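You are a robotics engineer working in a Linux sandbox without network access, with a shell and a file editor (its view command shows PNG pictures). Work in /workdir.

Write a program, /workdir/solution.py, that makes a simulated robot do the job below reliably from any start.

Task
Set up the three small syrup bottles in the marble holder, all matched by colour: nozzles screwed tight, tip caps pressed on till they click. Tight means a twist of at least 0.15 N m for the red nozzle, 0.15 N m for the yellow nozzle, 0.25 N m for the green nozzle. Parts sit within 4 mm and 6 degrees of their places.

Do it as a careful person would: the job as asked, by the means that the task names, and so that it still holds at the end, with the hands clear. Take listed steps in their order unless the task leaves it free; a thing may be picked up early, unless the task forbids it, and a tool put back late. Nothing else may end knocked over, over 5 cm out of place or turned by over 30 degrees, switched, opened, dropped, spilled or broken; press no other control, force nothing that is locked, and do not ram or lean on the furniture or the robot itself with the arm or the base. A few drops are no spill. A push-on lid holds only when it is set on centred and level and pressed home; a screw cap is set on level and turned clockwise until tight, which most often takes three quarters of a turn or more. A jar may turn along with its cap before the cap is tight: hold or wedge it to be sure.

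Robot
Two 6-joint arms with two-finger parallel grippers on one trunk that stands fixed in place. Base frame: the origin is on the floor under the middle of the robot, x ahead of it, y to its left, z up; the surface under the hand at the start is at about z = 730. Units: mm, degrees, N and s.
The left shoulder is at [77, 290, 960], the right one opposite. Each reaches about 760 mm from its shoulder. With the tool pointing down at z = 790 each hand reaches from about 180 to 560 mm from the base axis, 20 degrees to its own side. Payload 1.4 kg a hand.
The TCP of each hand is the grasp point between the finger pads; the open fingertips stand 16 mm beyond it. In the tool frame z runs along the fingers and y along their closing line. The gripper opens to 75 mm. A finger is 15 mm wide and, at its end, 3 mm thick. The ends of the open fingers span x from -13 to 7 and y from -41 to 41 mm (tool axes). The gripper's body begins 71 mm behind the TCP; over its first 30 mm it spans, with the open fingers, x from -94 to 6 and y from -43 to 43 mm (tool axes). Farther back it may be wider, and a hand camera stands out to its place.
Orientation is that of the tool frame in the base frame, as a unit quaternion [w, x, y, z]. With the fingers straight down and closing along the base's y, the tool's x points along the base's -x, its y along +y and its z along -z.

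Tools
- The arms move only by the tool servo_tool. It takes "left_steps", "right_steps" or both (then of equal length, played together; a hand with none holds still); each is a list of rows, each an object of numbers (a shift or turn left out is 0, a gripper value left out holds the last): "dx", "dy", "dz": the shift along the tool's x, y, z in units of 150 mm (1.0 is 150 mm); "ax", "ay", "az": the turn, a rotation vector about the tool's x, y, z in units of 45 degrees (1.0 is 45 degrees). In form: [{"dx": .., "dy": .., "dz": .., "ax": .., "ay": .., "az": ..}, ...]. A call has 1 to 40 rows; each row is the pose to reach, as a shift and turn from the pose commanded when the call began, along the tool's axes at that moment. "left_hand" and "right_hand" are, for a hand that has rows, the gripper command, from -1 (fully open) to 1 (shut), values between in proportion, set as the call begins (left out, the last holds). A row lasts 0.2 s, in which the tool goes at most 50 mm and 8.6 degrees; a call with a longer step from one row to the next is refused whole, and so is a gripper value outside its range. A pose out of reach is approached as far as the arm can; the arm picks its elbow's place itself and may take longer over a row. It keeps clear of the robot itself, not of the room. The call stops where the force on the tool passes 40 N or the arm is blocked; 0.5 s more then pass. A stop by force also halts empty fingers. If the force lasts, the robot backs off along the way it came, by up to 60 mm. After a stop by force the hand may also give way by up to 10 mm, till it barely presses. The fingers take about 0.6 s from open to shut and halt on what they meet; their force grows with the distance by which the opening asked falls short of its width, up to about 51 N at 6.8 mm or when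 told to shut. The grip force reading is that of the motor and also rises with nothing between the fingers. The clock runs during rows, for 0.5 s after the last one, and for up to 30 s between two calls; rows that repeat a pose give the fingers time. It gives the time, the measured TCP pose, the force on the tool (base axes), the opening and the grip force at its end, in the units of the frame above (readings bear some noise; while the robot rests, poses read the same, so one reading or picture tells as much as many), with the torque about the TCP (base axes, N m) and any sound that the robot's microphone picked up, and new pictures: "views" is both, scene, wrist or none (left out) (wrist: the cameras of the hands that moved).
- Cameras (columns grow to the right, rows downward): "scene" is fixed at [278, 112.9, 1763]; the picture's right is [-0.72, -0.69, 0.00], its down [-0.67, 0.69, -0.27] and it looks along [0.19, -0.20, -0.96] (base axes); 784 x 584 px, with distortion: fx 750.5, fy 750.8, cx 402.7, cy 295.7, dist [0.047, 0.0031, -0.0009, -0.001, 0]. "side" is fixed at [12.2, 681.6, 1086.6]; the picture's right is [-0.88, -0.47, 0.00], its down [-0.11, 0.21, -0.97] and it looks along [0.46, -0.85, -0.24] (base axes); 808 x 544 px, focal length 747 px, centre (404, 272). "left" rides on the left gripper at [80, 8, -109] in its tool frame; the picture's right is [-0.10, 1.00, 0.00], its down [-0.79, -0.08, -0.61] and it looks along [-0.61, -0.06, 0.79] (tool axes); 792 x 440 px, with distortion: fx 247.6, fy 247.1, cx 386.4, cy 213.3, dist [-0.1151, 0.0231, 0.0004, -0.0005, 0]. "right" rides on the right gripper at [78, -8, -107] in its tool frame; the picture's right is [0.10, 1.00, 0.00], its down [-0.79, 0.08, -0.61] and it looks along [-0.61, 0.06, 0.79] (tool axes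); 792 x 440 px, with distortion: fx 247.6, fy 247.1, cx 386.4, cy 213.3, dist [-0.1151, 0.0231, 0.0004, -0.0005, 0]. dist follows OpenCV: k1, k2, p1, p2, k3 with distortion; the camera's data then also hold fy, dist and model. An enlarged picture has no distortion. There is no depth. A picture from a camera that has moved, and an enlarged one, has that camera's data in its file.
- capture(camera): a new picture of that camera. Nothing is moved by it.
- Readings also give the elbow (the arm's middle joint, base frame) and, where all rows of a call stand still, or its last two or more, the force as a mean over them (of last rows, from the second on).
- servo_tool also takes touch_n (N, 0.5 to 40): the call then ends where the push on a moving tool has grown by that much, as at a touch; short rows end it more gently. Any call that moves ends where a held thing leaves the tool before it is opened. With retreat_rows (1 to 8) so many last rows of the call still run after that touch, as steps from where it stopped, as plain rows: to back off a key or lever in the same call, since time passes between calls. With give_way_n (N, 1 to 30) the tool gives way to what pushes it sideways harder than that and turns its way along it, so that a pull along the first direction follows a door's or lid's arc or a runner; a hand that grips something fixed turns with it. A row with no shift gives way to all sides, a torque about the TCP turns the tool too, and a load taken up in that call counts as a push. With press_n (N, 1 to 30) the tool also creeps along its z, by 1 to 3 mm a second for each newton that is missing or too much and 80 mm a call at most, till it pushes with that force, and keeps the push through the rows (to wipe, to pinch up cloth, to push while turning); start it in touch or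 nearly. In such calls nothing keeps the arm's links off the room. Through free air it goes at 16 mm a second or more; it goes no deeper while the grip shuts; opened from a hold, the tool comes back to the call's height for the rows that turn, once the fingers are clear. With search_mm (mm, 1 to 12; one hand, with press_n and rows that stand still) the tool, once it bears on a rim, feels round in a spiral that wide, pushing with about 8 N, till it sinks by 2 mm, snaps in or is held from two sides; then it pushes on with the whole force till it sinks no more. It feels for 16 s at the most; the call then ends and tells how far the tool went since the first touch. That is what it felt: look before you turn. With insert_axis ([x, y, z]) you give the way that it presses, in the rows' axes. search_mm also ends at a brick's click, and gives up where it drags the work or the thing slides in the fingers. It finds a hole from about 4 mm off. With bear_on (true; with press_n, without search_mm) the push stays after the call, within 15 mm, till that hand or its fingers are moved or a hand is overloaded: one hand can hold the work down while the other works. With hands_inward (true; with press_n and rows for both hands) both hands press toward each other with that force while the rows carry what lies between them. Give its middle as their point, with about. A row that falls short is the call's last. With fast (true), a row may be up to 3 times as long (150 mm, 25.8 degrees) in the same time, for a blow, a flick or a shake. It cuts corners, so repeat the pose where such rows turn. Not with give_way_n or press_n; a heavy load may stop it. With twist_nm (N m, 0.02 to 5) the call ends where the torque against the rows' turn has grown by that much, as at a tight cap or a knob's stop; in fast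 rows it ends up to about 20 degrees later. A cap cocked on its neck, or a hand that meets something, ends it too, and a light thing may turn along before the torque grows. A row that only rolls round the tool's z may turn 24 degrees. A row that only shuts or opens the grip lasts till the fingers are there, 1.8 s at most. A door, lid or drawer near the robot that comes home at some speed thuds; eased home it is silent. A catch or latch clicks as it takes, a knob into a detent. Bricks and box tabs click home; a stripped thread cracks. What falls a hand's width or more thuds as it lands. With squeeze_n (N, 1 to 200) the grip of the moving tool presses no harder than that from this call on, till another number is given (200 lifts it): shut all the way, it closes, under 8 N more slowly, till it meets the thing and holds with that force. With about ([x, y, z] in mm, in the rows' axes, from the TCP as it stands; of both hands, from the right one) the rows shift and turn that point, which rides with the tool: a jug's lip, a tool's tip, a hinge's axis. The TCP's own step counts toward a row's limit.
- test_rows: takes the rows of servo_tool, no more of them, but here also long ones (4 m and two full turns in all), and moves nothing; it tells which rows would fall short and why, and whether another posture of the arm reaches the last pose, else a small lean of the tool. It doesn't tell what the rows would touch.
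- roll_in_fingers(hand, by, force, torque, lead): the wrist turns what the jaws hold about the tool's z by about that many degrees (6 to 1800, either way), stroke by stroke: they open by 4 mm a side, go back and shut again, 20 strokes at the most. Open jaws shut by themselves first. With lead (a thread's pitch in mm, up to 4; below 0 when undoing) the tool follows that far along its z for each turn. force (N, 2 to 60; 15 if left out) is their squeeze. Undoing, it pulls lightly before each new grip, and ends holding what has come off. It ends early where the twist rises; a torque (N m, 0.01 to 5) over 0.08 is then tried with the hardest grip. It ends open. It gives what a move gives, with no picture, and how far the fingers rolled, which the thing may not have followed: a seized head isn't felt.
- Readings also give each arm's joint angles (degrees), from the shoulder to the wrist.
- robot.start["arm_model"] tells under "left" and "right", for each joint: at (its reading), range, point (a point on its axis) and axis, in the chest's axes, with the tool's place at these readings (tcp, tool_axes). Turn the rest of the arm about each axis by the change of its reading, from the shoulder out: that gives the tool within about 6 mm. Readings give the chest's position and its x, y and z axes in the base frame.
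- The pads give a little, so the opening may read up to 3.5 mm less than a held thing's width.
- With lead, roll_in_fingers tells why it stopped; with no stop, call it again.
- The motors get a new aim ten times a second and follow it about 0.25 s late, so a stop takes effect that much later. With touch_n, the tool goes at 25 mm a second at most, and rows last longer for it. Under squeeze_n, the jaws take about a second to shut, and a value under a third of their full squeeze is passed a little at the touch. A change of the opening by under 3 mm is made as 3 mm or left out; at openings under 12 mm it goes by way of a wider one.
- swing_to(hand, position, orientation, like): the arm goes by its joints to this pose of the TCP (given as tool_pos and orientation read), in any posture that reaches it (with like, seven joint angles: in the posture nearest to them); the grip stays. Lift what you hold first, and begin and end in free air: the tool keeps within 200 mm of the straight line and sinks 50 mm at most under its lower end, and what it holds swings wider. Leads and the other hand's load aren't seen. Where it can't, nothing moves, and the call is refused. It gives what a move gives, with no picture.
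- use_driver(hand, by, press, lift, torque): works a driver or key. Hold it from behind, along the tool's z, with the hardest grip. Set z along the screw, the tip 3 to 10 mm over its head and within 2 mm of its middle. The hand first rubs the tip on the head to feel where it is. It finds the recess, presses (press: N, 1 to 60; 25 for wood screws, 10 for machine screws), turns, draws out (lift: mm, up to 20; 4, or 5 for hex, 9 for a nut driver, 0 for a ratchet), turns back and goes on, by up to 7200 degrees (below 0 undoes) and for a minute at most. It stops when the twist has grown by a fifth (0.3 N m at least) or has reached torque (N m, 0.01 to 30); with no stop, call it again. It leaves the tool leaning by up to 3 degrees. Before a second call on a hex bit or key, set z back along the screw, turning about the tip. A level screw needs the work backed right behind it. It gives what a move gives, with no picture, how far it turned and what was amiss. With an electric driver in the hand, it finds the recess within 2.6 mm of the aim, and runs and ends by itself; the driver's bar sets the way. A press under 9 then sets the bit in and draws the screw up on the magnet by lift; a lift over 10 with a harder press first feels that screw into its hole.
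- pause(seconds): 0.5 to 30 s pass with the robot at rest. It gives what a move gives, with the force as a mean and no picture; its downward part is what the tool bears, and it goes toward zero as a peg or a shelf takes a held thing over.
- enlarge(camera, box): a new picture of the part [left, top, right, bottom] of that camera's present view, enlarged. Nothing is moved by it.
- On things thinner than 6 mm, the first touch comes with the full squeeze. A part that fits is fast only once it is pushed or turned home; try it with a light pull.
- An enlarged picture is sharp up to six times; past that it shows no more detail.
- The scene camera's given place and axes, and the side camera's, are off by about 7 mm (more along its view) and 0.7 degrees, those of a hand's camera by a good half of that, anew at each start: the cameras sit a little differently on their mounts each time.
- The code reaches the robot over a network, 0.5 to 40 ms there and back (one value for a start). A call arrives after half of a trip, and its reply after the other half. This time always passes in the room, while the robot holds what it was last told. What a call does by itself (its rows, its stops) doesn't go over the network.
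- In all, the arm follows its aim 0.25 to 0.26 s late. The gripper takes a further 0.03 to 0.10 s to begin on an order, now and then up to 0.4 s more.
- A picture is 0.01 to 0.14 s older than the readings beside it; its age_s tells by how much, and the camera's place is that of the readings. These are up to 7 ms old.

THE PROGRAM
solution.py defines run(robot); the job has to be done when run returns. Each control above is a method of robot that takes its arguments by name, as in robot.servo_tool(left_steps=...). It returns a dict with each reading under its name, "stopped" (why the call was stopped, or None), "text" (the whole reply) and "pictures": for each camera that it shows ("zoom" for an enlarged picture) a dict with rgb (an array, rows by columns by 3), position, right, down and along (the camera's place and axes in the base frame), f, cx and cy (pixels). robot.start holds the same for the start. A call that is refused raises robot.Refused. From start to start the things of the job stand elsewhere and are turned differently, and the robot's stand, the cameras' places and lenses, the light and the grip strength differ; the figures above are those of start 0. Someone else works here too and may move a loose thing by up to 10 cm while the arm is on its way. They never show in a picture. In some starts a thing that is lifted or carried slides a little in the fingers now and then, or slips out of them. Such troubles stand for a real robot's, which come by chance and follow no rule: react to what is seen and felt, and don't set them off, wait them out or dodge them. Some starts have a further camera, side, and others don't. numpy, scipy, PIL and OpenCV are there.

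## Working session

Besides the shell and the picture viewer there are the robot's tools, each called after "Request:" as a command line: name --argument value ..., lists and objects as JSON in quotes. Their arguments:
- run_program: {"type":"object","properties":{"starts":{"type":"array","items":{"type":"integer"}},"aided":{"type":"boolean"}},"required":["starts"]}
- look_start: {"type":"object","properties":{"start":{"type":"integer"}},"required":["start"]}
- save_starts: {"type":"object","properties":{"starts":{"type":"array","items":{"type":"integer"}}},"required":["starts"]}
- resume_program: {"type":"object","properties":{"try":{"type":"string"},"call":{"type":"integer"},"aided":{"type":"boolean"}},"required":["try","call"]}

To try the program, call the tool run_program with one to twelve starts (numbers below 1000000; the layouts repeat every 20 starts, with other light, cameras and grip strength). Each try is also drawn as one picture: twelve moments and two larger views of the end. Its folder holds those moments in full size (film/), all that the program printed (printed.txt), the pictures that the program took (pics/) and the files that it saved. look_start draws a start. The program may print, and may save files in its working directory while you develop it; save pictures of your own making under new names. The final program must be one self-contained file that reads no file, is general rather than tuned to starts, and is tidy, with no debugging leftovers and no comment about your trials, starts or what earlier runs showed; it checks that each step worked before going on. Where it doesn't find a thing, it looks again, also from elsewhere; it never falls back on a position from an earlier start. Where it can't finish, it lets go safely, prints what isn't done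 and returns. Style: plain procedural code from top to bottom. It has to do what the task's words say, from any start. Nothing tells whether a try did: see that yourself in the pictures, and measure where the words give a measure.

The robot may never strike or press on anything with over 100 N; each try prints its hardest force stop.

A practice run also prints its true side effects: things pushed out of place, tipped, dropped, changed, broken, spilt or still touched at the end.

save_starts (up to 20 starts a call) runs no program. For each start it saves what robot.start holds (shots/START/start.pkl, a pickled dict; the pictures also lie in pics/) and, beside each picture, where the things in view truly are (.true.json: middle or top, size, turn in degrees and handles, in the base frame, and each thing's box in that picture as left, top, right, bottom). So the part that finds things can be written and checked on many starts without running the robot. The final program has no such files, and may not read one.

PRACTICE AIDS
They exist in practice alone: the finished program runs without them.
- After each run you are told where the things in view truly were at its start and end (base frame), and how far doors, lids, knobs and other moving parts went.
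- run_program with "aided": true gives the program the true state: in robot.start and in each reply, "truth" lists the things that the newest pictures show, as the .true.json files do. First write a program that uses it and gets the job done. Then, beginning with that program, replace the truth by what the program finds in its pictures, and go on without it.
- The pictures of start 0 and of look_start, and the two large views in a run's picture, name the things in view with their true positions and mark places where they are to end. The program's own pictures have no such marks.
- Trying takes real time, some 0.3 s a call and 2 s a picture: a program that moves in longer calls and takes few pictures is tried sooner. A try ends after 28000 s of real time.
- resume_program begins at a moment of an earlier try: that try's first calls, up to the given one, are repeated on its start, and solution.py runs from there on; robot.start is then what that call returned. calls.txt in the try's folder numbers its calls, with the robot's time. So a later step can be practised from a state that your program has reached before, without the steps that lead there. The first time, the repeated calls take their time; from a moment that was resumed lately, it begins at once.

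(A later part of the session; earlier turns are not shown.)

```bash
cd /workdir; cat src/a_kin.py; cat dev/build.sh
```

```text
"""Set up the syrup set: nozzles screwed on, tip caps clicked on, bottles in their wells.

The hands lie several degrees from where they are read, so both arms are first calibrated
from their own pictures of the parts. Each bottle is then stood on a free spot, gets its
nozzle and its tip cap there, and goes into the well that bears its colour.
Units are mm and radians; a pose is a 4x4 matrix in the base frame.
"""
from itertools import product
from types import SimpleNamespace as Record

import cv2
import numpy as np

DEG = np.pi / 180
TABLE = 730.0
EX, EY, UP = np.eye(3)
HANDS = ("left", "right")
SIDE = {"left": -1, "right": 1}
COLOURS = ("red", "yellow", "green")

world = Record()


class Trouble(Exception):
    """A step that did not work out; the text says what is wrong."""


# ---------------------------------------------------------------- poses

def turn(vector):
    return cv2.Rodrigues(np.asarray(vector, float))[0]


def turn_vector(R):
    v = np.array([R[2, 1] - R[1, 2], R[0, 2] - R[2, 0], R[1, 0] - R[0, 1]]) / 2
    sine, cosine = np.linalg.norm(v), (np.trace(R) - 1) / 2
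    if cosine < -0.99:
        return cv2.Rodrigues(np.ascontiguousarray(R))[0].ravel()
    return v * np.arctan2(sine, cosine) / max(sine, 1e-12)


def pose(R=np.eye(3), p=(0, 0, 0)):
    T = np.eye(4)
    T[:3, :3], T[:3, 3] = R, p
    return T


def spin(vector):
    return pose(turn(vector))


def shift(x, y, z):
    return pose(p=(x, y, z))


def inverse(T):
    return pose(T[:3, :3].T, -T[:3, :3].T @ T[:3, 3])


def apply(T, points):
    return np.asarray(points) @ T[:3, :3].T + T[:3, 3]


def nudged(T, step):
    """T shifted by step[:3] and turned about its own origin by step[3:]."""
    return pose(turn(step[3:]) @ T[:3, :3], T[:3, 3] + step[:3])


def step_between(A, B):
    return np.r_[B[:3, 3] - A[:3, 3], turn_vector(B[:3, :3] @ A[:3, :3].T)]


def length(v):
    return float(np.linalg.norm(v))


# ---------------------------------------------------------------- arms

UPPER_ARM, FOREARM, FOREARM_RISE, WRIST = 264.0, 245.0, 60.0, 74.0
WRIST_TO_TCP = np.array([44.0, 0.0, 166.3])
LIMITS = DEG * np.array([[-100, 100], [-60, 118], [24, 165], [-88, 88], [15, 165], [-118, 118]])
SAG = 0.006 * DEG
# An arm's calibration: joint offsets, shift and lean of its foot, shift and turn of its camera.
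CALIBRATION_SD = np.r_[DEG * np.array([0.6, 0.6, 0.6, 3.5, 2.5, 3.5]), 12, 8, 5,
                       DEG * np.array([0.3, 1.0, 0.2]), 5, 3, 6, DEG * np.full(3, 0.4)]


def foot(hand):
    return np.array([60.0, -300.0 * SIDE[hand], 960.1])


def links(hand, q):
    """The TCP's pose and the places of elbow and wrist joints at joint angles q."""
    s, fore = SIDE[hand], q[1] + q[2]
    out = np.array([np.cos(q[0]), s * np.sin(q[0]), 0])
    along = [out * np.sin(a) + UP * np.cos(a) for a in (q[1], fore, fore - np.pi / 2, fore + q[3])]
    elbow = foot(hand) + 20 * out + UPPER_ARM * along[0]
    pitch = elbow + FOREARM * along[1] + FOREARM_RISE * along[2]
    wrist = pitch + WRIST * along[3]
    R = (turn(UP * s * q[0]) @ turn(EY * (fore + q[3]))
         @ turn(EX * s * (q[4] - np.pi / 2)) @ turn(UP * s * q[5]))
    return pose(R, wrist + R @ WRIST_TO_TCP), elbow, pitch, wrist


def solve_arm(hand, T):
    """Joint angles that give the pose T; the elbow is left straight where it is too far."""
    s = SIDE[hand]
    w = T[:3, 3] - T[:3, :3] @ WRIST_TO_TCP - foot(hand)
    heading = np.arctan2(w[1], w[0])
    M = turn(-UP * heading) @ T[:3, :3]
    pitch = np.arctan2(M[0, 2], M[2, 2]) % (2 * np.pi)
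    u, v = np.hypot(w[0], w[1]) - 20 - WRIST * np.sin(pitch), w[2] - WRIST * np.cos(pitch)
    lower = np.hypot(FOREARM, FOREARM_RISE)
    cosine = (u * u + v * v - UPPER_ARM ** 2 - lower ** 2) / (2 * UPPER_ARM * lower)
    bend = np.arccos(min(max(cosine, -1), 1))
    shoulder = np.arctan2(u, v) - np.arctan2(lower * np.sin(bend), UPPER_ARM + lower * np.cos(bend))
    elbow = bend + np.arctan2(FOREARM_RISE, FOREARM)
    return np.array([s * heading, shoulder, elbow, pitch - shoulder - elbow,
                     np.pi / 2 - s * np.arcsin(min(max(M[1, 2], -1), 1)),
                     s * np.arctan2(M[1, 0], M[1, 1])])


def joint_errors(hand, q, calibration):
    """What the joints truly stand beyond their readings: offsets, and the hand's sag."""
    pitch, roll, yaw = q[1] + q[2] + q[3], q[4] - np.pi / 2, 56.0
    sag = [0, 0, 0, np.sin(pitch) * (WRIST + yaw * np.cos(roll)), np.cos(pitch) * yaw * np.sin(roll), 0]
    return calibration[:6] + SAG * np.array(sag)


def foot_error(hand, calibration):
    return nudged(shift(*foot(hand)), calibration[6:12]) @ shift(*-foot(hand))


def true_tool(hand, q, calibration=None):
    c = world.calibration[hand] if calibration is None else calibration
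    return foot_error(hand, c) @ links(hand, q + joint_errors(hand, q, c))[0]


def true_mount(hand, calibration=None):
    c = world.calibration[hand] if calibration is None else calibration
    return nudged(world.mount[hand], c[12:])


def joints_for(hand, T):
    """The joint readings at which the tool truly stands at T."""
    c = world.calibration[hand]
    q = solve_arm(hand, inverse(foot_error(hand, c)) @ T)
    return q - joint_errors(hand, q - c[:6], c)


def joint_room(hand, q):
    """How far the nearest joint is from its limit, by reading and in truth."""
    both = np.array([q, q + world.calibration[hand][:6]])
    return min((both - LIMITS[:, 0]).min(), (LIMITS[:, 1] - both).min())


#!/bin/sh
cat /workdir/src/[a-z]_*.py > /workdir/dev/core.py
```

```bash
cd /workdir; cat src/b_vis.py
```

```text
# ---------------------------------------------------------------- shapes

# Convex pieces of the round parts as (radius, height) profiles; a cap's hole is at its low end.
PROFILES = {
    "nozzle": [[(19.7, 0), (19.7, 14.2), (18.6, 15.3)], [(8.3, 15.3), (7.0, 25.6)],
               [(3.3, 25.6), (2.2, 38.6)]],
    "cap": [[(7.0, -10), (7.0, 9.6), (6.6, 10)]],
    "bottle": [[(23.5, 0), (23.5, 96), (16.0, 107)], [(16.0, 107), (16.0, 120)]],
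}
LABEL = [(23.65, 34.8), (23.65, 65.0)]
SYRUP = [(23.5, 0), (23.5, 65.0)]
HOLDER_HALF, HOLDER_HEIGHT, HOLDER_RIM = (115.0, 38.0), 36.0, 34.0
WELL_RADIUS, WELLS = 24.3, {"red": -74.0, "yellow": 0.0, "green": 74.0}
# Straight stretches of a finger's outline, as (x, distance out from the pad, z), and their outer side.
FINGER_LINES = [((7, 2.7, 11.5), (7, 6.2, -8), (0, 1, 0)), ((7, 9.5, -19), (7, 16, -34), (0, 1, 0)),
                ((4, 0, 15), (-3, 0, 15), (0, 0, 1)), ((-7, 0, 12.8), (-16, 0, 2.5), (-1, 0, 1)),
                ((-21, 0, -5), (-30, 0, -19), (-1, 0, 1))]
# Convex pieces of a finger, as (x, thickness, z).
FINGER_PIECES = [[(7, 2.5, 15.5), (-5, 2.5, 15.5), (7, 7, -12), (-27, 7, -12)],
                 [(7, 7, -12), (-27, 7, -12), (7, 23, -48), (-60, 20, -38), (7, 25, -70),
                  (-60, 25, -70)],
                 [(-60, 20, -38), (-94, 23, -52), (-94, 23, -62), (-60, 25, -70)]]
ANGLES = np.arange(48) * np.pi / 24


def circle(radius, z, angles):
    """Points of a level circle, their tangents and their outward directions."""
    c, s = np.cos(angles), np.sin(angles)
    return np.c_[radius * c, radius * s, z + 0 * c], np.c_[-s, c, 0 * c], np.c_[c, s, 0 * c]


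def segment(a, b, outward, spacing):
    a, b = np.array(a, float), np.array(b, float)
    n = int(length(b - a) / spacing)
    return (a + (b - a) * (np.arange(n)[:, None] + 0.5) / max(n, 1),
            np.tile((b - a) / length(b - a), (n, 1)), np.tile(outward, (n, 1)))


def joined(parts):
    return [np.vstack(column) for column in zip(*parts)]


def revolved(profile):
    return np.vstack([circle(r, z, ANGLES[::2])[0] for r, z in profile])


def box(xs, ys, zs):
    return np.array(list(product(xs, ys, zs)), float)


def solids(kind):
    """The corners of each convex piece of a part."""
    if kind == "holder":
        x, y = HOLDER_HALF
        return [box((-x, x), (-y, y), (0, HOLDER_HEIGHT))]
    return [revolved(profile) for profile in PROFILES[kind]]


def finger_solids(gap):
    pieces = [np.array([(x, s * (gap / 2 + k * w), z) for x, w, z in piece for k in (0, 1)])
              for s in (-1, 1) for piece in FINGER_PIECES]
    return pieces + [box((-94, 7), (-45, 45), (-57, -90))]


def flat(points):
    """Points in a camera's frame, projected onto its plane at unit distance."""
    return points[..., :2] / np.maximum(points[..., 2:], 1.0)


def within(corners, xy, margin=0.0):
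    hull = cv2.convexHull(np.float32(corners))[:, 0].astype(float)
    edge = np.roll(hull, -1, 0) - hull
    normal = np.c_[edge[:, 1], -edge[:, 0]] / (np.hypot(*edge.T)[:, None] + 1e-12)
    return (xy @ normal.T - (hull * normal).sum(1)).max(-1) < margin


def silhouette(profile, eye, band=False):
    """The outline of a round piece seen from eye; of a band, that of its outer face."""
    distance, heading = np.hypot(eye[0], eye[1]), np.arctan2(eye[1], eye[0])
    corners = np.array([(0, profile[0][1])] + profile + [(0, profile[-1][1])], float)
    run = np.diff(corners, axis=0)
    normal = np.c_[run[:, 1], -run[:, 0]] / np.hypot(*run.T)[:, None]
    facing = (normal[:, :1] * (distance * np.cos(ANGLES) - corners[:-1, :1])
              + normal[:, 1:] * (eye[2] - corners[:-1, 1:]) > 0)
    parts = []
    for k in range(1, len(corners) - 1):
        keep = facing[1] if band else facing[k - 1] != facing[k]
        keep = keep & (np.arange(len(ANGLES)) % max(1, int(10 / corners[k, 0])) == 0)
        points, tangents, out = circle(*corners[k], ANGLES[keep] + heading)
        mean = normal[k - 1] + normal[k]
        parts.append((points, tangents, UP * mean[1] + out * mean[0] * (not band)))
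    for k in range(1, len(corners) - 2):
        cosine = (corners[k, 0] - normal[k, 1] * (eye[2] - corners[k, 1]) / normal[k, 0]) / distance
        for sign in (-1, 1) if abs(cosine) < 1 else ():
            out = turn(UP * (heading + sign * np.arccos(cosine))) @ EX
            ends = [r * out + z * UP for r, z in corners[k:k + 2]]
            parts.append(segment(*ends, normal[k, 0] * out + normal[k, 1] * UP, 2.0))
    return joined(parts)


def contour(thing, seen_as):
    """Points, tangents and outward directions of the edges that a thing shows to a camera."""
    eye = inverse(seen_as)[:3, 3]
    if thing.kind == "fingers":
        half = EY * thing.gap / 2
        return joined([segment((a + half) * m, (b + half) * m, out * m, 1.0) for a, b, out in FINGER_LINES
                       for m in np.array([[1, 1, 1], [1, -1, 1]])])
    if thing.kind == "holder":
        x, y = HOLDER_HALF
        parts = [segment((8 - x, s * y, HOLDER_RIM), (x - 8, s * y, HOLDER_RIM), s * EY, 8) for s in (-1, 1)]
        parts += [segment((s * x, 8 - y, HOLDER_RIM), (s * x, y - 8, HOLDER_RIM), s * EX, 6) for s in (-1, 1)]
        points, tangents, out = circle(WELL_RADIUS, HOLDER_RIM, ANGLES[::2])
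        return joined(parts + [(points + EX * at, tangents, -out) for at in WELLS.values()])
    if thing.kind == "bottle":
        return silhouette(LABEL, eye, band=True)
    parts = []
    for profile in PROFILES[thing.kind]:
        part = silhouette(profile, eye)
        keep = np.ones(len(part[0]), bool)
        for other in PROFILES[thing.kind]:
            if other is not profile:
                keep &= ~within(flat(apply(seen_as, revolved(other))), flat(apply(seen_as, part[0])),
                                0.8 / length(eye))
        parts.append([column[keep] for column in part])
    return joined(parts)


# ---------------------------------------------------------------- pictures

HUES = {"red": (1, 0), "green": (-1, 0), "yellow": (0, -1)}
EDGE_INSET = 0.2
RESTING_SD = np.array([40, 40, 0.3, 0.002, 0.002, 1.0])
HAND_SD = np.r_[np.full(3, 0.7), np.full(3, 0.12 * DEG)]
FIXED_CAMERA_SD = np.r_[7, 7, 10, np.full(3, 0.7 * DEG)]


def given_pose(picture):
    u, _, v = np.linalg.svd(np.array([picture["right"], picture["down"], picture["along"]]).T)
    return pose(u @ v, picture["position"])


def make_look(camera, picture):
    """A picture with its lens and with all that is needed to tell where it was taken from."""
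    look = Record(camera=camera, given=given_pose(picture), slack=np.zeros(6),
                  f=np.array([picture["f"], picture.get("fy", picture["f"])]),
                  centre=np.array([picture["cx"], picture["cy"]]) - 0.5,
                  distortion=picture.get("dist", np.zeros(5)), gap=None,
                  rgb=cv2.GaussianBlur(picture["rgb"].astype(np.float32), (0, 0), 0.7))
    if camera in HANDS:
        look.q = solve_arm(camera, look.given @ inverse(world.mount[camera]))
        look.gap = world.now[camera + "_finger_gap"]
    if camera not in world.wood:
        patch = box(np.arange(330, 600, 6), np.arange(-220, 220, 6), [TABLE])
        pixels, inside = locate(look, patch)
        world.wood[camera] = np.median(sample(look.rgb, pixels[inside]), 0)
    look.rgb /= world.wood[camera]
    return look


def tool_of(look):
    return nudged(true_tool(look.camera, look.q), look.slack)


def eye_of(look):
    if look.camera in HANDS:
        return tool_of(look) @ true_mount(look.camera)
    return nudged(look.given, world.calibration[look.camera])


def to_pixels(look, xy):
    k1, k2, p1, p2, k3 = look.distortion
    x, y = xy[..., 0], xy[..., 1]
    r2 = x * x + y * y
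    gain = 1 + r2 * (k1 + r2 * (k2 + r2 * k3))
    return look.centre + look.f * np.stack([x * gain + 2 * p1 * x * y + p2 * (r2 + 2 * x * x),
                                            y * gain + p1 * (r2 + 2 * y * y) + 2 * p2 * x * y], -1)


def in_frame(look, pixels):
    return ((pixels > 0) & (pixels < np.array(look.rgb.shape[1::-1]) - 1)).all(-1)


def locate(look, points):
    """The pixels of points in the base frame, and which of them lie in the picture."""
    seen = apply(inverse(eye_of(look)), points)
    pixels = to_pixels(look, flat(seen))
    return pixels, in_frame(look, pixels) & (seen[..., 2] > 20)


def ground_point(look, pixels, z):
    """Where the rays through these pixels meet the level z."""
    pixels = np.asarray(pixels, float)
    xy = (pixels - look.centre) / look.f
    for _ in range(12):
        xy = xy + (pixels - to_pixels(look, xy)) / look.f
    eye = eye_of(look)
    rays = np.c_[xy, np.ones(len(xy))] @ eye[:3, :3].T
    return eye[:3, 3] + rays * (z - eye[2, 3]) / np.minimum(rays[:, 2:], -1e-3)


def sample(image, pixels):
    grid = np.clip(pixels, -1e4, 1e4).astype(np.float32)
    if grid.size == 0:
        return np.zeros(grid.shape[:-1] + image.shape[2:], np.float32)
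    if grid.ndim == 2:
        return sample(image, grid[None])[0]
    return cv2.remap(image, grid, None, cv2.INTER_LINEAR, borderMode=cv2.BORDER_REPLICATE)


def chroma(rgb):
    """How much redder and how much bluer than the table's wood, whatever the brightness."""
    logs = np.log(rgb + 0.07)
    return np.stack([logs[..., 0] - logs[..., 1], logs[..., 2] - logs[..., 1]], -1)


def is_coloured(rgb, colour):
    red, blue = np.moveaxis(chroma(rgb), -1, 0)
    if colour == "red":
        return (red > 0.25) & (blue > -0.3)
    if colour == "green":
        return (red < -0.36) & (blue < -0.35 * red)
    return (blue < -0.24) & (abs(red) < 0.12 - 0.3 * blue)


def likeness(rgb, thing):
    """A measure that falls where a line across a thing's edge leaves the thing."""
    if thing.kind == "fingers":
        return -0.5 * np.log(rgb[..., :2].mean(-1) + 0.07)
    if thing.kind == "holder":
        return np.log(rgb[..., 2] + 0.07)
    strength = np.tanh(chroma(rgb) @ HUES[thing.colour] / 1.2)
    return strength - (thing.kind == "bottle") * 0.3 * np.log(rgb.mean(-1) + 0.07) * (strength > 0.15)


def new_thing(kind, colour, at, hand=None, sd=RESTING_SD):
    """A part; its pose is in the base frame, or in the tool frame of the hand that holds it."""
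    return Record(kind=kind, colour=colour, at=at, hand=hand, sd=sd, fit=0.0)


def name_of(thing):
    return thing.kind if thing.colour is None else f"{thing.colour} {thing.kind}"


def place_of(thing, looks=()):
    """A thing's pose in the base frame."""
    if thing.hand is None:
        return thing.at
    own = [look for look in looks if look.camera == thing.hand]
    return (tool_of(own[0]) if own else tool(thing.hand)) @ thing.at


def blockers(look, thing, looks):
    """The corners, in a camera's frame, of the pieces that may hide a thing from it."""
    to_camera, pieces = inverse(eye_of(look)), []
    if thing.kind == "fingers":
        return pieces
    if look.camera in HANDS:
        pieces += [apply(inverse(true_mount(look.camera)), s) for s in finger_solids(look.gap)]
    if thing.hand and thing.hand != look.camera:
        holder = to_camera @ place_of(thing, looks) @ inverse(thing.at)
        pieces += [apply(holder, s) for s in finger_solids(world.now[thing.hand + "_finger_gap"])]
    distance = length((to_camera @ place_of(thing, looks))[:3, 3])
    for other in world.things.values():
        seen_as = to_camera @ place_of(other, looks)
        if (other.kind, other.colour) != (thing.kind, thing.colour) and length(seen_as[:3, 3]) < distance:
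            pieces += [apply(seen_as, s) for s in solids(other.kind)]
    return [piece for piece in pieces if piece[:, 2].min() > 5]


def is_hidden(pieces, xy, margin):
    hidden = np.zeros(len(xy), bool)
    for piece in pieces if len(xy) else ():
        corners = flat(piece)
        if (corners.min(0) - margin < xy.max(0)).all() and (corners.max(0) + margin > xy.min(0)).all():
            hidden |= within(corners, xy, margin)
    return hidden


def find_edges(look, thing, seen_as, reach, pieces):
    """Looks for a thing's edges up to reach (mm) to either side of where they are expected."""
    points, tangents, outward = contour(thing, seen_as)
    R, f = seen_as[:3, :3], look.f[0]
    seen = apply(seen_as, points)
    xy = flat(seen)
    along = flat(seen + 0.01 * tangents @ R.T) - xy
    normal = np.c_[along[:, 1], -along[:, 0]] / (np.hypot(*along.T)[:, None] + 1e-15)
    normal *= np.sign(((flat(seen + 0.01 * outward @ R.T) - xy) * normal).sum(1))[:, None]
    scale = f / max(length(seen_as[:3, 3]), 60)
    span = max(reach * scale, 2.5)
    step = max(0.6, span / 14)
    width = max(2, round(max(2.0, 0.45 * scale) / step))
    half = int(span / step) + width + 1
    offsets = np.arange(-half, half + 1) * step / f
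    pixels = to_pixels(look, xy[:, None] + offsets[:, None] * normal[:, None])
    shown = (seen[:, 2] > 25) & (np.hypot(*xy.T) < 1.9) & in_frame(look, pixels).all(1)
    shown &= ~is_hidden(pieces, xy, world.hiding_margin)
    points, xy, normal, rgb = points[shown], xy[shown], normal[shown], sample(look.rgb, pixels[shown])
    rows, spots = np.arange(len(xy)), np.arange(width + 1, 2 * half - width)
    sums = np.c_[np.zeros(len(xy)), np.cumsum(likeness(rgb, thing), 1)]
    inner = (sums[:, spots] - sums[:, spots - width]) / width
    drop = inner - (sums[:, spots + width + 1] - sums[:, spots + 1]) / width
    best = (drop * (1 - 0.4 * ((spots - half) * step / span) ** 2)).argmax(1)
    found = (drop[rows, best] > 0.07) & (best > 0) & (best < len(spots) - 1)
    if thing.kind != "holder":
        found &= inner[rows, best] > 0.12
    across = rgb[rows[:, None], spots[best][:, None] + np.arange(-width - 1, width + 2)]
    contrast = across[:, :1] - across[:, -1:]
    share = ((across - across[:, -1:]) * contrast).sum(2) / ((contrast ** 2).sum(2) + 1e-9)
    edge = offsets[spots[best]] + ((np.clip(share, 0, 1).sum(1) - width - 1.5) * step + EDGE_INSET) / f
    return Record(points=points[found], normal=normal[found], shown=len(xy), scale=scale,
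                  level=((xy * normal).sum(1) + edge)[found])


def adjust(looks, things, reaches, calibrate=False):
    """Fits the things' poses and the cameras' places to the edges in the pictures.

    Each thing's fit becomes the share of its edges in view that lie where they should.
    """
    cameras = sorted({look.camera for look in looks}) if calibrate else []
    starts = [thing.at for thing in things]
    priors = [CALIBRATION_SD if camera in HANDS else FIXED_CAMERA_SD for camera in cameras]
    priors += [HAND_SD] * len(looks) + [thing.sd for thing in things]
    sd, cuts = np.concatenate(priors), np.cumsum([len(prior) for prior in priors])[:-1]
    x = np.concatenate([world.calibration[camera] for camera in cameras]
                       + [look.slack for look in looks] + [np.zeros(6)] * len(things))

    def poses(values):
        parts = np.split(values.copy(), cuts)
        world.calibration.update(zip(cameras, parts))
        for look, slack in zip(looks, parts[len(cameras):]):
            look.slack = slack
        for thing, start, step in zip(things, starts, parts[len(cameras) + len(looks):]):
            thing.at = nudged(start, step)
        return [eye_of(look) for look in looks] + [place_of(thing, looks) for thing in things]

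    base = [inverse(T) for T in poses(x)]
    slopes = np.array([[step_between(np.eye(4), T @ back) / tiny
                        for T, back in zip(poses(x + tiny * unit), base)]
                       for tiny, unit in zip(sd * 1e-4, np.eye(len(x)))]).transpose(1, 2, 0)
    for reach in reaches:
        bodies, pairs = poses(x), []
        for (i, look), (j, thing) in product(enumerate(looks), enumerate(things, len(looks))):
            if thing.kind != "fingers" or thing.hand == look.camera and thing.gap == look.gap:
                edges = find_edges(look, thing, inverse(bodies[i]) @ bodies[j], reach,
                                   blockers(look, thing, looks))
                pairs.append((i, j, edges))
        for _ in range(3):
            bodies = poses(x)
            weight, pull = np.diag(sd ** -2), -x / sd ** 2
            for i, j, edges in pairs:
                points = apply(bodies[j], edges.points)
                seen = apply(inverse(bodies[i]), points)
                edges.miss = ((flat(seen) * edges.normal).sum(1) - edges.level) * looks[i].f[0]
                slope = np.c_[edges.normal, -(edges.normal * flat(seen)).sum(1)] / seen[:, 2:]
                slope = looks[i].f[0] * slope @ bodies[i][:3, :3].T
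                jacobian, chain = np.c_[slope, np.cross(points, slope)], slopes[j] - slopes[i]
                spread = max(0.35, reach * edges.scale / 6)
                trust = 0.3 * min(1, edges.scale) / (spread ** 2 + edges.miss ** 2)
                weight += chain.T @ (jacobian.T * trust @ jacobian) @ chain
                pull -= chain.T @ (jacobian.T @ (trust * edges.miss))
            x = x + np.linalg.solve(weight, pull)
    poses(x)
    for j, thing in enumerate(things, len(looks)):
        own = [edges for _, k, edges in pairs if k == j]
        thing.hits = sum((abs(e.miss) < 0.55 + 0.25 * e.scale).sum() for e in own)
        thing.fit = thing.hits / max(sum(e.shown for e in own), 20)
        thing.edges = own


# ---------------------------------------------------------------- finding the parts

def on_bench(p):
    return 150 < p[0] < 800 and abs(p[1]) < 560


def cover(look, thing):
    """How much of a thing's outline is filled with its colour, less the colour around it."""
    seen_as = inverse(eye_of(look)) @ thing.at
    body = apply(seen_as, revolved(SYRUP) if thing.kind == "bottle" else solids(thing.kind)[0])
    if body[:, 2].min() < 25:
        return None
    corners, rim = flat(body), 3 / length(seen_as[:3, 3])
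    low, high = corners.min(0) - 3 * rim, corners.max(0) + 3 * rim
    xy = np.array(list(product(*np.linspace(low, high, 20).T)))
    pixels = to_pixels(look, xy)
    shown = in_frame(look, pixels) & (np.hypot(*xy.T) < 1.9)
    shown &= ~is_hidden(blockers(look, thing, ()), xy, world.hiding_margin)
    inside, around = within(corners, xy), ~within(corners, xy, rim)
    if (shown & inside).sum() < 0.6 * inside.sum() or not (shown & around).any():
        return None
    coloured = is_coloured(sample(look.rgb, pixels), thing.colour)
    return coloured[shown & inside].mean() - 2 * coloured[shown & around].mean()


def lying(p, heading):
    return pose(turn(UP * heading) @ turn(EY * np.pi / 2), (p[0], p[1], TABLE + 7))


def blob_guesses(look, kind, colour):
    """A guess at a part's pose for each patch of its colour that has about its size."""
    mask = is_coloured(look.rgb, colour).astype(np.uint8)
    mask = cv2.morphologyEx(mask, cv2.MORPH_CLOSE, np.ones((3, 3), np.uint8))
    height, areas = {"bottle": (42, (250, 9000)), "nozzle": (10, (600, 3200)), "cap": (7, (70, 750))}[kind]
    guesses = []
    for outline in cv2.findContours(mask, cv2.RETR_EXTERNAL, cv2.CHAIN_APPROX_NONE)[0]:
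        if len(outline) < 10:
            continue
        hull = ground_point(look, cv2.convexHull(outline)[:, 0], TABLE + height)
        moments = cv2.moments(np.float32(hull[:, :2]))
        if not areas[0] < moments["m00"] < areas[1]:
            continue
        x, y = moments["m10"] / moments["m00"], moments["m01"] / moments["m00"]
        if not on_bench((x, y)):
            continue
        if kind == "cap":
            guesses.append([shift(x, y, TABLE + 10)] + [lying((x, y), a) for a in ANGLES[:24:4]])
        else:
            guesses.append([shift(x, y, TABLE)])
    return guesses


def mean_cover(looks, thing):
    covers = [c for c in (cover(look, thing) for look in looks) if c is not None]
    return sum(max(c, 0) for c in covers) / (len(covers) + 0.3)


def detect(looks, kind, colour, by_edges=True):
    """The part of this kind and colour that best explains the pictures, or None."""
    slack = [look.slack for look in looks]
    places = []
    for look in looks:
        for options in blob_guesses(look, kind, colour):
            if all(length(options[0][:2, 3] - known[0][:2, 3]) > 5 for _, known in places):
                places.append((mean_cover(looks, new_thing(kind, colour, options[0])), options))
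    best, best_score = None, 0.25
    for score, options in sorted(places, key=lambda place: -place[0])[:4]:
        things = [new_thing(kind, colour, at) for at in options]
        for thing in sorted(things, key=lambda t: -mean_cover(looks, t))[:3]:
            if by_edges:
                adjust(looks, [thing], (8, 4, 2, 1.5) if kind != "cap" else (4, 2, 1.5))
                score = thing.fit * np.sqrt(mean_cover(looks, thing))
                for look, kept in zip(looks, slack):
                    look.slack = kept
            if score > best_score:
                best, best_score = thing, score
                best.score = score
    return best


def detect_holder(looks):
    """The holder is the best match of a pale bar with three darker wells, seen from above."""
    cell = 4.0
    grid = np.stack(np.meshgrid(np.arange(200, 850, cell), np.arange(-400, 450, cell),
                                [TABLE + HOLDER_RIM], indexing="ij"), -1)[:, :, 0]
    total, count = np.zeros(grid.shape[:2]), np.full(grid.shape[:2], 0.01)
    for look in looks:
        pixels, inside = locate(look, grid)
        pale = np.log(sample(look.rgb, pixels)[..., 2] + 0.07)
        total, count = total + np.clip(pale, -0.1, 0.6) * inside, count + inside
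    paleness, best = np.float32(total / count), (0, None)
    offsets = np.stack(np.meshgrid(*[np.arange(-34, 35) * cell] * 2, indexing="ij"), -1)
    for heading in np.arange(0, 180, 4) * DEG:
        local = offsets @ turn(UP * heading)[:2, :2]
        beyond = (abs(local) - HOLDER_HALF).max(-1)
        wells = np.min([np.hypot(local[..., 0] - x, local[..., 1]) for x in WELLS.values()], 0) < WELL_RADIUS
        top, around = (beyond < 0) & ~wells, (beyond > 2) & (beyond < 16)
        pattern = top / top.sum() - 0.5 * wells / wells.sum() - 0.5 * around / around.sum()
        match = cv2.filter2D(paleness, -1, np.float32(pattern))
        x, y, _ = grid[np.unravel_index(match.argmax(), match.shape)]
        if match.max() > best[0]:
            best = match.max(), pose(turn(UP * heading), (x, y, TABLE))
    if best[1] is None:
        return None
    holder = new_thing("holder", None, best[1])
    adjust(looks, [holder], (8, 4, 2, 2))
    return holder if holder.fit > 0.35 else None


def label_evidence(looks, holder):
    """Above zero where the holder's colour labels are on the side that its pose puts them."""
    evidence = 0.0
    for look, sign, (colour, x) in product(looks, (1, -1), WELLS.items()):
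        eye = apply(inverse(holder.at), eye_of(look)[:3, 3])
        spots = box(sign * (x + np.arange(-22, 23, 4)), [-sign * HOLDER_HALF[1]], (11, 15, 19, 23))
        slant = -sign * (eye[1] - spots[0, 1]) / length(eye - spots.mean(0))
        points = apply(holder.at, spots)
        pixels, shown = locate(look, points)
        shown &= ~is_hidden(blockers(look, holder, looks), flat(apply(inverse(eye_of(look)), points)), 0.02)
        if slant > 0.12 and shown.any():
            coloured = is_coloured(sample(look.rgb, pixels[shown]), colour)
            evidence += sign * slant * shown.mean() * (coloured.mean() - 0.2)
    return evidence


def aim_camera(looks, things):
    """Finds the rough turn of a hand that puts the known things onto their colours."""
    hand, marks = looks[0].camera, []
    for look, thing in product(looks, things):
        if thing.kind != "holder":
            middle = apply(thing.at, UP * (42 if thing.kind == "bottle" else 10))
            mask = cv2.GaussianBlur(np.float32(is_coloured(look.rgb, thing.colour)), (0, 0), 4)
            marks.append((look, middle, mask - cv2.blur(mask, (91, 91))))
    trials = box(*[np.arange(-9, 10, 1.5) * DEG] * 3)
    scores = np.zeros(len(trials))
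    for look, middle, mask in marks:
        T = tool_of(look)
        moved = middle + np.cross(middle - T[:3, 3], trials)
        scores += sample(mask, locate(look, moved)[0])
    best = trials[(scores - 20 * (trials ** 2).sum(1)).argmax()]
    for _ in range(2):
        rows, wanted = [], []
        for look in looks:
            T = true_tool(hand, look.q, np.zeros(len(CALIBRATION_SD)))
            now = true_tool(hand, look.q)
            wanted.append(step_between(now, nudged(T, np.r_[0, 0, 0, best])) / (8 * HAND_SD))
            rows.append(np.array([step_between(now, true_tool(hand, look.q, world.calibration[hand] + 0.01 * d))
                                  for d in np.diag(CALIBRATION_SD)]).T / (0.08 * HAND_SD[:, None]))
        rows.append(np.eye(len(CALIBRATION_SD)))
        wanted.append(-world.calibration[hand] / CALIBRATION_SD)
        change = np.linalg.lstsq(np.vstack(rows), np.concatenate(wanted), rcond=None)[0]
        world.calibration[hand] = world.calibration[hand] + change * CALIBRATION_SD


def make_sense_of(scene, sights, finger_looks):
    """Calibrates both arms from the pictures, and finds all the parts in them."""
    world.things, world.hiding_margin = {}, 0.06
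    seeds = [detect([scene], kind, colour, by_edges=False) for kind in ("nozzle", "bottle") for colour in COLOURS]
    seeds = [thing for thing in seeds + [detect_holder([scene])] if thing]
    for hand in HANDS:
        aim_camera([look for look in sights if look.camera == hand], seeds)
    adjust(sights + [scene], seeds, (14, 10, 6, 4, 2.5), calibrate=True)
    world.hiding_margin = 0.02
    for kinds in (("holder", "nozzle", "bottle"), ("cap",)):
        for kind in kinds:
            for colour in [None] if kind == "holder" else COLOURS:
                thing = detect_holder(sights) if kind == "holder" else detect(sights, kind, colour)
                if thing:
                    world.things[kind, colour] = thing
        if "holder" in kinds:
            fingers = [new_thing("fingers", None, np.eye(4), look.camera, np.full(6, 1e-4)) for look in finger_looks]
            for thing, look in zip(fingers, finger_looks):
                thing.gap = look.gap
            adjust(sights + [scene] + finger_looks, list(world.things.values()) + fingers,
                   (4, 2.5, 1.5, 1.5), calibrate=True)
```

```bash
cd /workdir; cat dev/exp.py; cat dev/lib.py; cat dev/t10.py; cat solution.py; sed -n 1,40p dev/vis.py
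```

```text
import sys; sys.path.insert(0,'/workdir/dev')
from lib import *
import time
class Bot:
    def __init__(s,robot): s.r=robot; s.s=dict(robot.start); s.log=[]
    def upd(s,r):
        s.s.update({k:v for k,v in r.items() if k!='pictures'}); return r
    def pose(s,h): return quat(s.s[h+'_orientation']), np.array(s.s[h+'_tool_pos'])
    def rows(s,h,dp,dw,step=35,ang=7):
        R,p=s.pose(h); d=R.T@dp; w=np.degrees(R.T@dw)
        n=int(max(1,np.ceil(np.linalg.norm(d)/step),np.ceil(np.linalg.norm(w)/ang)))
        return [dict(zip(('dx','dy','dz','ax','ay','az'),map(float,np.r_[d/150,w/45]*(i+1)/n))) for i in range(n)]
    def rel(s,h,dp,dw=(0,0,0),hold=0,step=35,ang=7,**k):
        rows=s.rows(h,np.array(dp,float),np.array(dw,float),step,ang); rows+= [rows[-1]]*hold
        return s.upd(s.r.servo_tool(**{h+'_steps':rows},**k))
    def goto(s,h,R,p,it=1,**k):
        for i in range(it):
            R0,p0=s.pose(h); r=s.rel(h,np.array(p)-p0,log(R@R0.T),**k)
        return r
    def grip(s,h,gap,**k):
        return s.upd(s.r.servo_tool(**{h+'_steps':[{}],h+'_hand':float(np.clip(1-2*gap/75,-1,1))},**k))
    def shot(s,cam,box=None,tag=''):
        H,W=s.r.start['pictures'][cam]['rgb'].shape[:2]
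        if box is not None: box=np.clip(box,0,[W,H,W,H])
        r=s.r.capture(camera=cam) if box is None else s.r.enlarge(camera=cam,box=[int(round(b)) for b in box])
        p=list(r['pictures'].values())[0]; s.upd(r)
        s.log.append(dict(cam=cam,pic=p,tag=tag,state={k:v for k,v in s.s.items() if k not in('pictures','text')})); return p
    def truth(s): return {t['name']:t for t in s.s['truth']}
    def save(s,n='log.pkl'): pickle.dump(s.log,open(n,'wb'))
def down(yaw=0,tilt=0,tilt_az=0):
    R=rv([0,0,np.radians(yaw)])@np.diag([-1.,1,-1])
    a=np.radians(tilt_az); return rv(np.radians(tilt)*np.array([np.sin(a),-np.cos(a),0]))@R
import signal
def guard(sec):
    def boom(*a): raise TimeoutError('wall-clock guard')
    signal.signal(signal.SIGALRM,boom); signal.alarm(sec)
def pose_list(h,R0,p0,n=20,seed=1):
    rng=np.random.default_rng(seed); out=[]; s=SG[h]
    for _ in range(20000):
        p=np.array([rng.uniform(250,520),-s*rng.uniform(-30,300),rng.uniform(900,960)])
        az=np.degrees(np.arctan2(p[1]+300*s,p[0]-60))
        tilt=rng.uniform(10,65) if len(out)%2 else rng.uniform(0,15)
        R=down(az+rng.uniform(-90,90),tilt,az+rng.uniform(-80,80))
        if not ok6(ik6(h,R,p),8): continue
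        cam=p+R@[80,0,-108]; al=R@[-.61,0,.79]; hit=cam+al*(730-cam[2])/al[2]
        if al[2]>-.4 or not(330<hit[0]<680 and abs(hit[1])<250): continue
        w=log(R@R0.T); path=[(rv(w*t)@R0,p0+(p-p0)*t) for t in np.linspace(0,1,12)]
        if not all(ok6(ik6(h,*x),3) for x in path): continue
        if min((b+a@v)[2] for a,b in path for v in([105,0,-110],[-94,60,-60],[-94,-60,-60]))<885: continue
        out.append((R,p)); R0,p0=R,p
        if len(out)==n: break
    return out
PARK={'left':np.array([280,470,960.]),'right':np.array([280,-470,960.])}
import numpy as np, cv2, json, pickle, glob
from scipy.spatial.transform import Rotation as Rot
from scipy.optimize import least_squares
np.set_printoptions(precision=2,suppress=True,linewidth=170)
def rv(v): return Rot.from_rotvec(v).as_matrix()
def log(R): return Rot.from_matrix(R).as_rotvec()
def quat(q): return Rot.from_quat([q[1],q[2],q[3],q[0]]).as_matrix()
def camR(p):
    R=np.array([p['right'],p['down'],p['along']],float).T
    U,_,V=np.linalg.svd(R); return U@V
def project(p,X,R=None,c=None):
    R=camR(p) if R is None else R; c=np.array(p['position']) if c is None else c
    d=(np.asarray(X,float)-c)@R
    x=d[...,0]/d[...,2]; y=d[...,1]/d[...,2]
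    if 'dist' in p:
        k1,k2,p1,p2,k3=p['dist']; r2=x*x+y*y; g=1+k1*r2+k2*r2*r2+k3*r2**3
        x,y=x*g+2*p1*x*y+p2*(r2+2*x*x), y*g+p1*(r2+2*y*y)+2*p2*x*y
    return np.stack([p['cx']+p['f']*x,p['cy']+p.get('fy',p['f'])*y],-1)
def rings(prof,n=48):
    a=np.arange(n)*2*np.pi/n
    return np.vstack([np.c_[r*np.cos(a),r*np.sin(a),np.full(n,z)] for r,z in prof])
def thing_pts(t):
    n=t['name']; c=np.array(t['centre'])
    if 'nozzle' in n and t['tilt']==0:
        return rings([(19.5,-19.3),(19.5,-4),(2.2,19.5)])+c+[0,0,.4]
    if 'bottle' in n and t['tilt']==0:
        return rings([(23.3,-60),(23.3,37),(16.5,60)])+c
    if 'holder' in n:
        P=np.array([[x,y,z] for x in(-115,115) for y in(-38,38) for z in(-18,18)],float)
        return P@rv([0,0,np.radians(t['yaw'])]).T+c
    if 'cup' in n: return rings([(25,-25),(28,25)])+c
    return None
def fit_boxes(p,things,use=('nozzle','bottle','holder')):
    h,w=(440,792) if p['f']<300 else (584,784)
    items=[(thing_pts(t),np.array(t['box'],float)) for t in things if 'box' in t and any(u in t['name'] for u in use) and thing_pts(t) is not None and t['box'][0]>0 and t['box'][2]<w and t['box'][1]>0 and t['box'][3]<h]
    if len(items)<3: return None
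    R0=camR(p); c0=np.array(p['position'])
    def res(x):
        R=rv(np.radians(x[:3]))@R0; c=c0+x[3:]; o=[]
        for P,b in items:
            u=project(p,P,R,c); o+=list(np.r_[u.min(0),u.max(0)]-b)
        return np.array(o)
    s=least_squares(res,np.zeros(6),loss='soft_l1')
    return s.x, np.sqrt(np.mean(s.fun**2)), len(items), s.fun.reshape(-1,4)
def fk(m,q):
    R=np.eye(3); t=np.zeros(3)
    for i in range(7):
        if i==2: continue
        Ri=rv(np.array(m['axis'][i])/np.linalg.norm(m['axis'][i])*np.radians(q[i]-m['at'][i])); pi=np.array(m['point'][i])
        t=t+R@(pi-Ri@pi); R=R@Ri
    return R@np.array(m['tool_axes']).T, R@np.array(m['tcp'])+t+[0,0,960.1]
def Rx(a): c,s=np.cos(a),np.sin(a); return np.array([[1,0,0],[0,c,-s],[0,s,c]])
def Ry(a): c,s=np.cos(a),np.sin(a); return np.array([[c,0,s],[0,1,0],[-s,0,c]])
def Rz(a): c,s=np.cos(a),np.sin(a); return np.array([[c,-s,0],[s,c,0],[0,0,1]])
SG={'left':-1,'right':1}
TCP=np.array([44.0,0,166.2])
LIM=np.array([[-148,173],[-88,118],[2,175],[-88,88],[2,178],[-118,118.]])
def fk6(h,q):
    s=SG[h]; q=np.radians(q); b=q[1]+q[2]; a=b+q[3]
    A=Rz(s*q[0]); R=A@Ry(a)@Rx(s*(q[4]-np.pi/2))@Rz(s*q[5])
    W=np.array([60,-300*s,960.1])+A@[20+264*np.sin(q[1])+245*np.sin(b)-60*np.cos(b)+74*np.sin(a),0,264*np.cos(q[1])+245*np.cos(b)+60*np.sin(b)+74*np.cos(a)]
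    return R,W+R@TCP
def ik6(h,R,p):
    s=SG[h]; W=p-R@TCP-np.array([60,-300*s,960.1]); az=np.arctan2(W[1],W[0]); M=Rz(-az)@R
    a=np.arctan2(M[0,2],M[2,2])%(2*np.pi); g=-np.arcsin(np.clip(M[1,2],-1,1)); r=np.arctan2(M[1,0],M[1,1])
    u=np.hypot(W[0],W[1])-20-74*np.sin(a); v=W[2]-74*np.cos(a); L=np.hypot(245,60); d=np.hypot(u,v)
    c=(d*d-264**2-L*L)/(2*264*L)
    if abs(c)>1: return None
    e=np.arccos(c); q2=np.arctan2(u,v)-np.arctan2(L*np.sin(e),264+L*np.cos(e)); q4=e+np.arctan2(60,245)
    return np.degrees([s*az,q2,q4,a-q2-q4,np.pi/2+s*g,s*r])
def ok6(q,m=5): return q is not None and np.all(q>LIM[:,0]+m) and np.all(q<LIM[:,1]-m) and q[2]>30
def q6(st,h): return np.array(st[h+'_joint angles'])[[0,1,3,4,5,6]]
import os; os.environ['OPENBLAS_NUM_THREADS']='1'
import core as C, lib, vis, pickle, time, sys
from core import *
for run in ('007_start0','007_start5','007_start10'):
    L=pickle.load(open(f'../runs/{run}/log.pkl','rb')); st=pickle.load(open(f'../runs/{run}/start.pkl','rb')); truth=vis.true_things(st['truth'])
    world.now=st; world.wood={}; world.calibration={'left':np.zeros(18),'right':np.zeros(18),'scene':np.zeros(6)}
    world.mount={h:inverse(pose(lib.quat(st[h+'_orientation']),st[h+'_tool_pos']))@given_pose(st['pictures'][h]) for h in HANDS}
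    t0=time.time(); scene=make_look('scene',L[0]['pic']); S=[make_look(e['cam'],e['pic']) for e in L[1:6]+L[21:26]]
    make_sense_of(scene,S,[])
    print(run,'%.1fs'%(time.time()-t0),'labels',label_evidence(S,world.things['holder',None]))
    for k,t in world.things.items():
        R,p=truth[(k[0],k[1] or 'white')]; ax=0 if k[0]=='holder' else 2
        print('  ',k,t.at[:3,3]-p,'ang %.1f'%np.degrees(np.arccos(np.clip(t.at[:3,ax]@R[:,ax],-1,1))),'fit %.2f'%t.fit,'score %.2f'%getattr(t,'score',0))
    for h in HANDS: c=world.calibration[h]; print(h,c[:6]/DEG,c[6:9],c[9:12]/DEG,c[12:15],c[15:]/DEG)
import sys; sys.path.insert(0,'/workdir/dev')
from exp import *
def run(robot):
    guard(500)
    b=Bot(robot)
    pickle.dump(robot.start,open('start.pkl','wb'))
    for h in PARK: b.goto(h,down(0),PARK[h])
    b.shot('scene')
    for h in ('right','left'):
        for R,p in pose_list(h,down(0),PARK[h]):
            r=b.goto(h,R,p,hold=1)
            if r['stopped']: print(r['stopped'])
            b.shot(h,None,'pose')
        b.goto(h,down(0),PARK[h])
    b.save()
from lib import *
UP=np.array([0,0,1.]); TABLE=730.
NOZZLE=[[(19.5,0),(19.5,14.4),(18.4,15.5)],[(8.3,15.5),(7.0,25.7)],[(3.3,25.7),(2.2,38.6)]]
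CAP=[[(7,-10),(7,9.6),(6.6,10)]]
LABEL=[[(23.4,36),(23.4,66)]]
BOTTLE=[[(23.3,0),(23.3,96),(16,107)],[(16,107),(16,120)]]
HUE={'red':(1,0),'green':(-1,0),'yellow':(0,-1),'white':(-.3,1)}
def make_view(pic,ground):
    img=cv2.GaussianBlur(pic['rgb'].astype(np.float32),(0,0),0.7)/np.float32(ground)
    return dict(img=img,f=np.array([pic['f'],pic.get('fy',pic['f'])]),c=np.array([pic['cx'],pic['cy']])-PXO,dist=pic.get('dist',np.zeros(5)))
PXO=0.5
def to_pixels(view,xy):
    k1,k2,p1,p2,k3=view['dist']; x,y=xy[...,0],xy[...,1]; r2=x*x+y*y; g=1+r2*(k1+r2*(k2+r2*k3))
    return np.stack([x*g+2*p1*x*y+p2*(r2+2*x*x),y*g+p1*(r2+2*y*y)+2*p2*x*y],-1)*view['f']+view['c']
def flat(X): return X[...,:2]/np.maximum(X[...,2:],1.0)
def chroma(rgb):
    L=np.log(np.maximum(rgb,0)+0.07); return np.stack([L[...,0]-L[...,1],L[...,2]-L[...,1]],-1)
def ring(r,z,a):
    c,s=np.cos(a),np.sin(a); return np.c_[r*c,r*s,np.full(len(a),z)],np.c_[-s,c,0*a],np.c_[c,s,0*a]
ANG=np.arange(48)*np.pi/24
def rim_lines(profile,eye,band=False):
    rho,az=np.hypot(eye[0],eye[1]),np.arctan2(eye[1],eye[0]); a=ANG+az
    pts=np.array([(0,profile[0][1])]+profile+[(0,profile[-1][1])],float); d=np.diff(pts,axis=0); nrm=np.c_[d[:,1],-d[:,0]]/np.hypot(*d.T)[:,None]
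    face=nrm[:,:1]*(rho*np.cos(ANG)-pts[:-1,:1])+nrm[:,1:]*(eye[2]-pts[:-1,1:])>0
    out=[]
    for k in range(1,len(pts)-1):
        keep=face[1] if band else face[k-1]!=face[k]
        every=max(1,int(10/pts[k,0])); keep=keep&(np.arange(48)%every==0)
        P,T,O=ring(*pts[k],a[keep]); m=nrm[k-1]+nrm[k]
        out.append((P,T,UP*m[1]+O*m[0]*(not band)))
    for k in range(1,len(pts)-2):
        c=(pts[k,0]-nrm[k,1]*(eye[2]-pts[k,1])/nrm[k,0])/rho; n=int(np.hypot(*d[k])/2)
        for b in ([az+np.arccos(c),az-np.arccos(c)] if abs(c)<1 and n else []):
            e=np.array([np.cos(b),np.sin(b),0]); rz=pts[k]+d[k]*(np.arange(n)[:,None]+.5)/n
            out.append((rz[:,:1]*e+rz[:,1:]*UP,np.tile(d[k,0]*e+d[k,1]*UP,(n,1)),np.tile(nrm[k,0]*e+nrm[k,1]*UP,(n,1))))
    return [np.vstack(x) for x in zip(*out)]
def solid(profile): return np.vstack([ring(r,z,ANG[::2])[0] for r,z in profile])
def within(corners,xy,margin=0.):
    hull=cv2.convexHull(np.float32(corners))[:,0].astype(float); e=np.roll(hull,-1,0)-hull
    n=np.c_[e[:,1],-e[:,0]]/(np.hypot(*e.T)[:,None]+1e-12)
```

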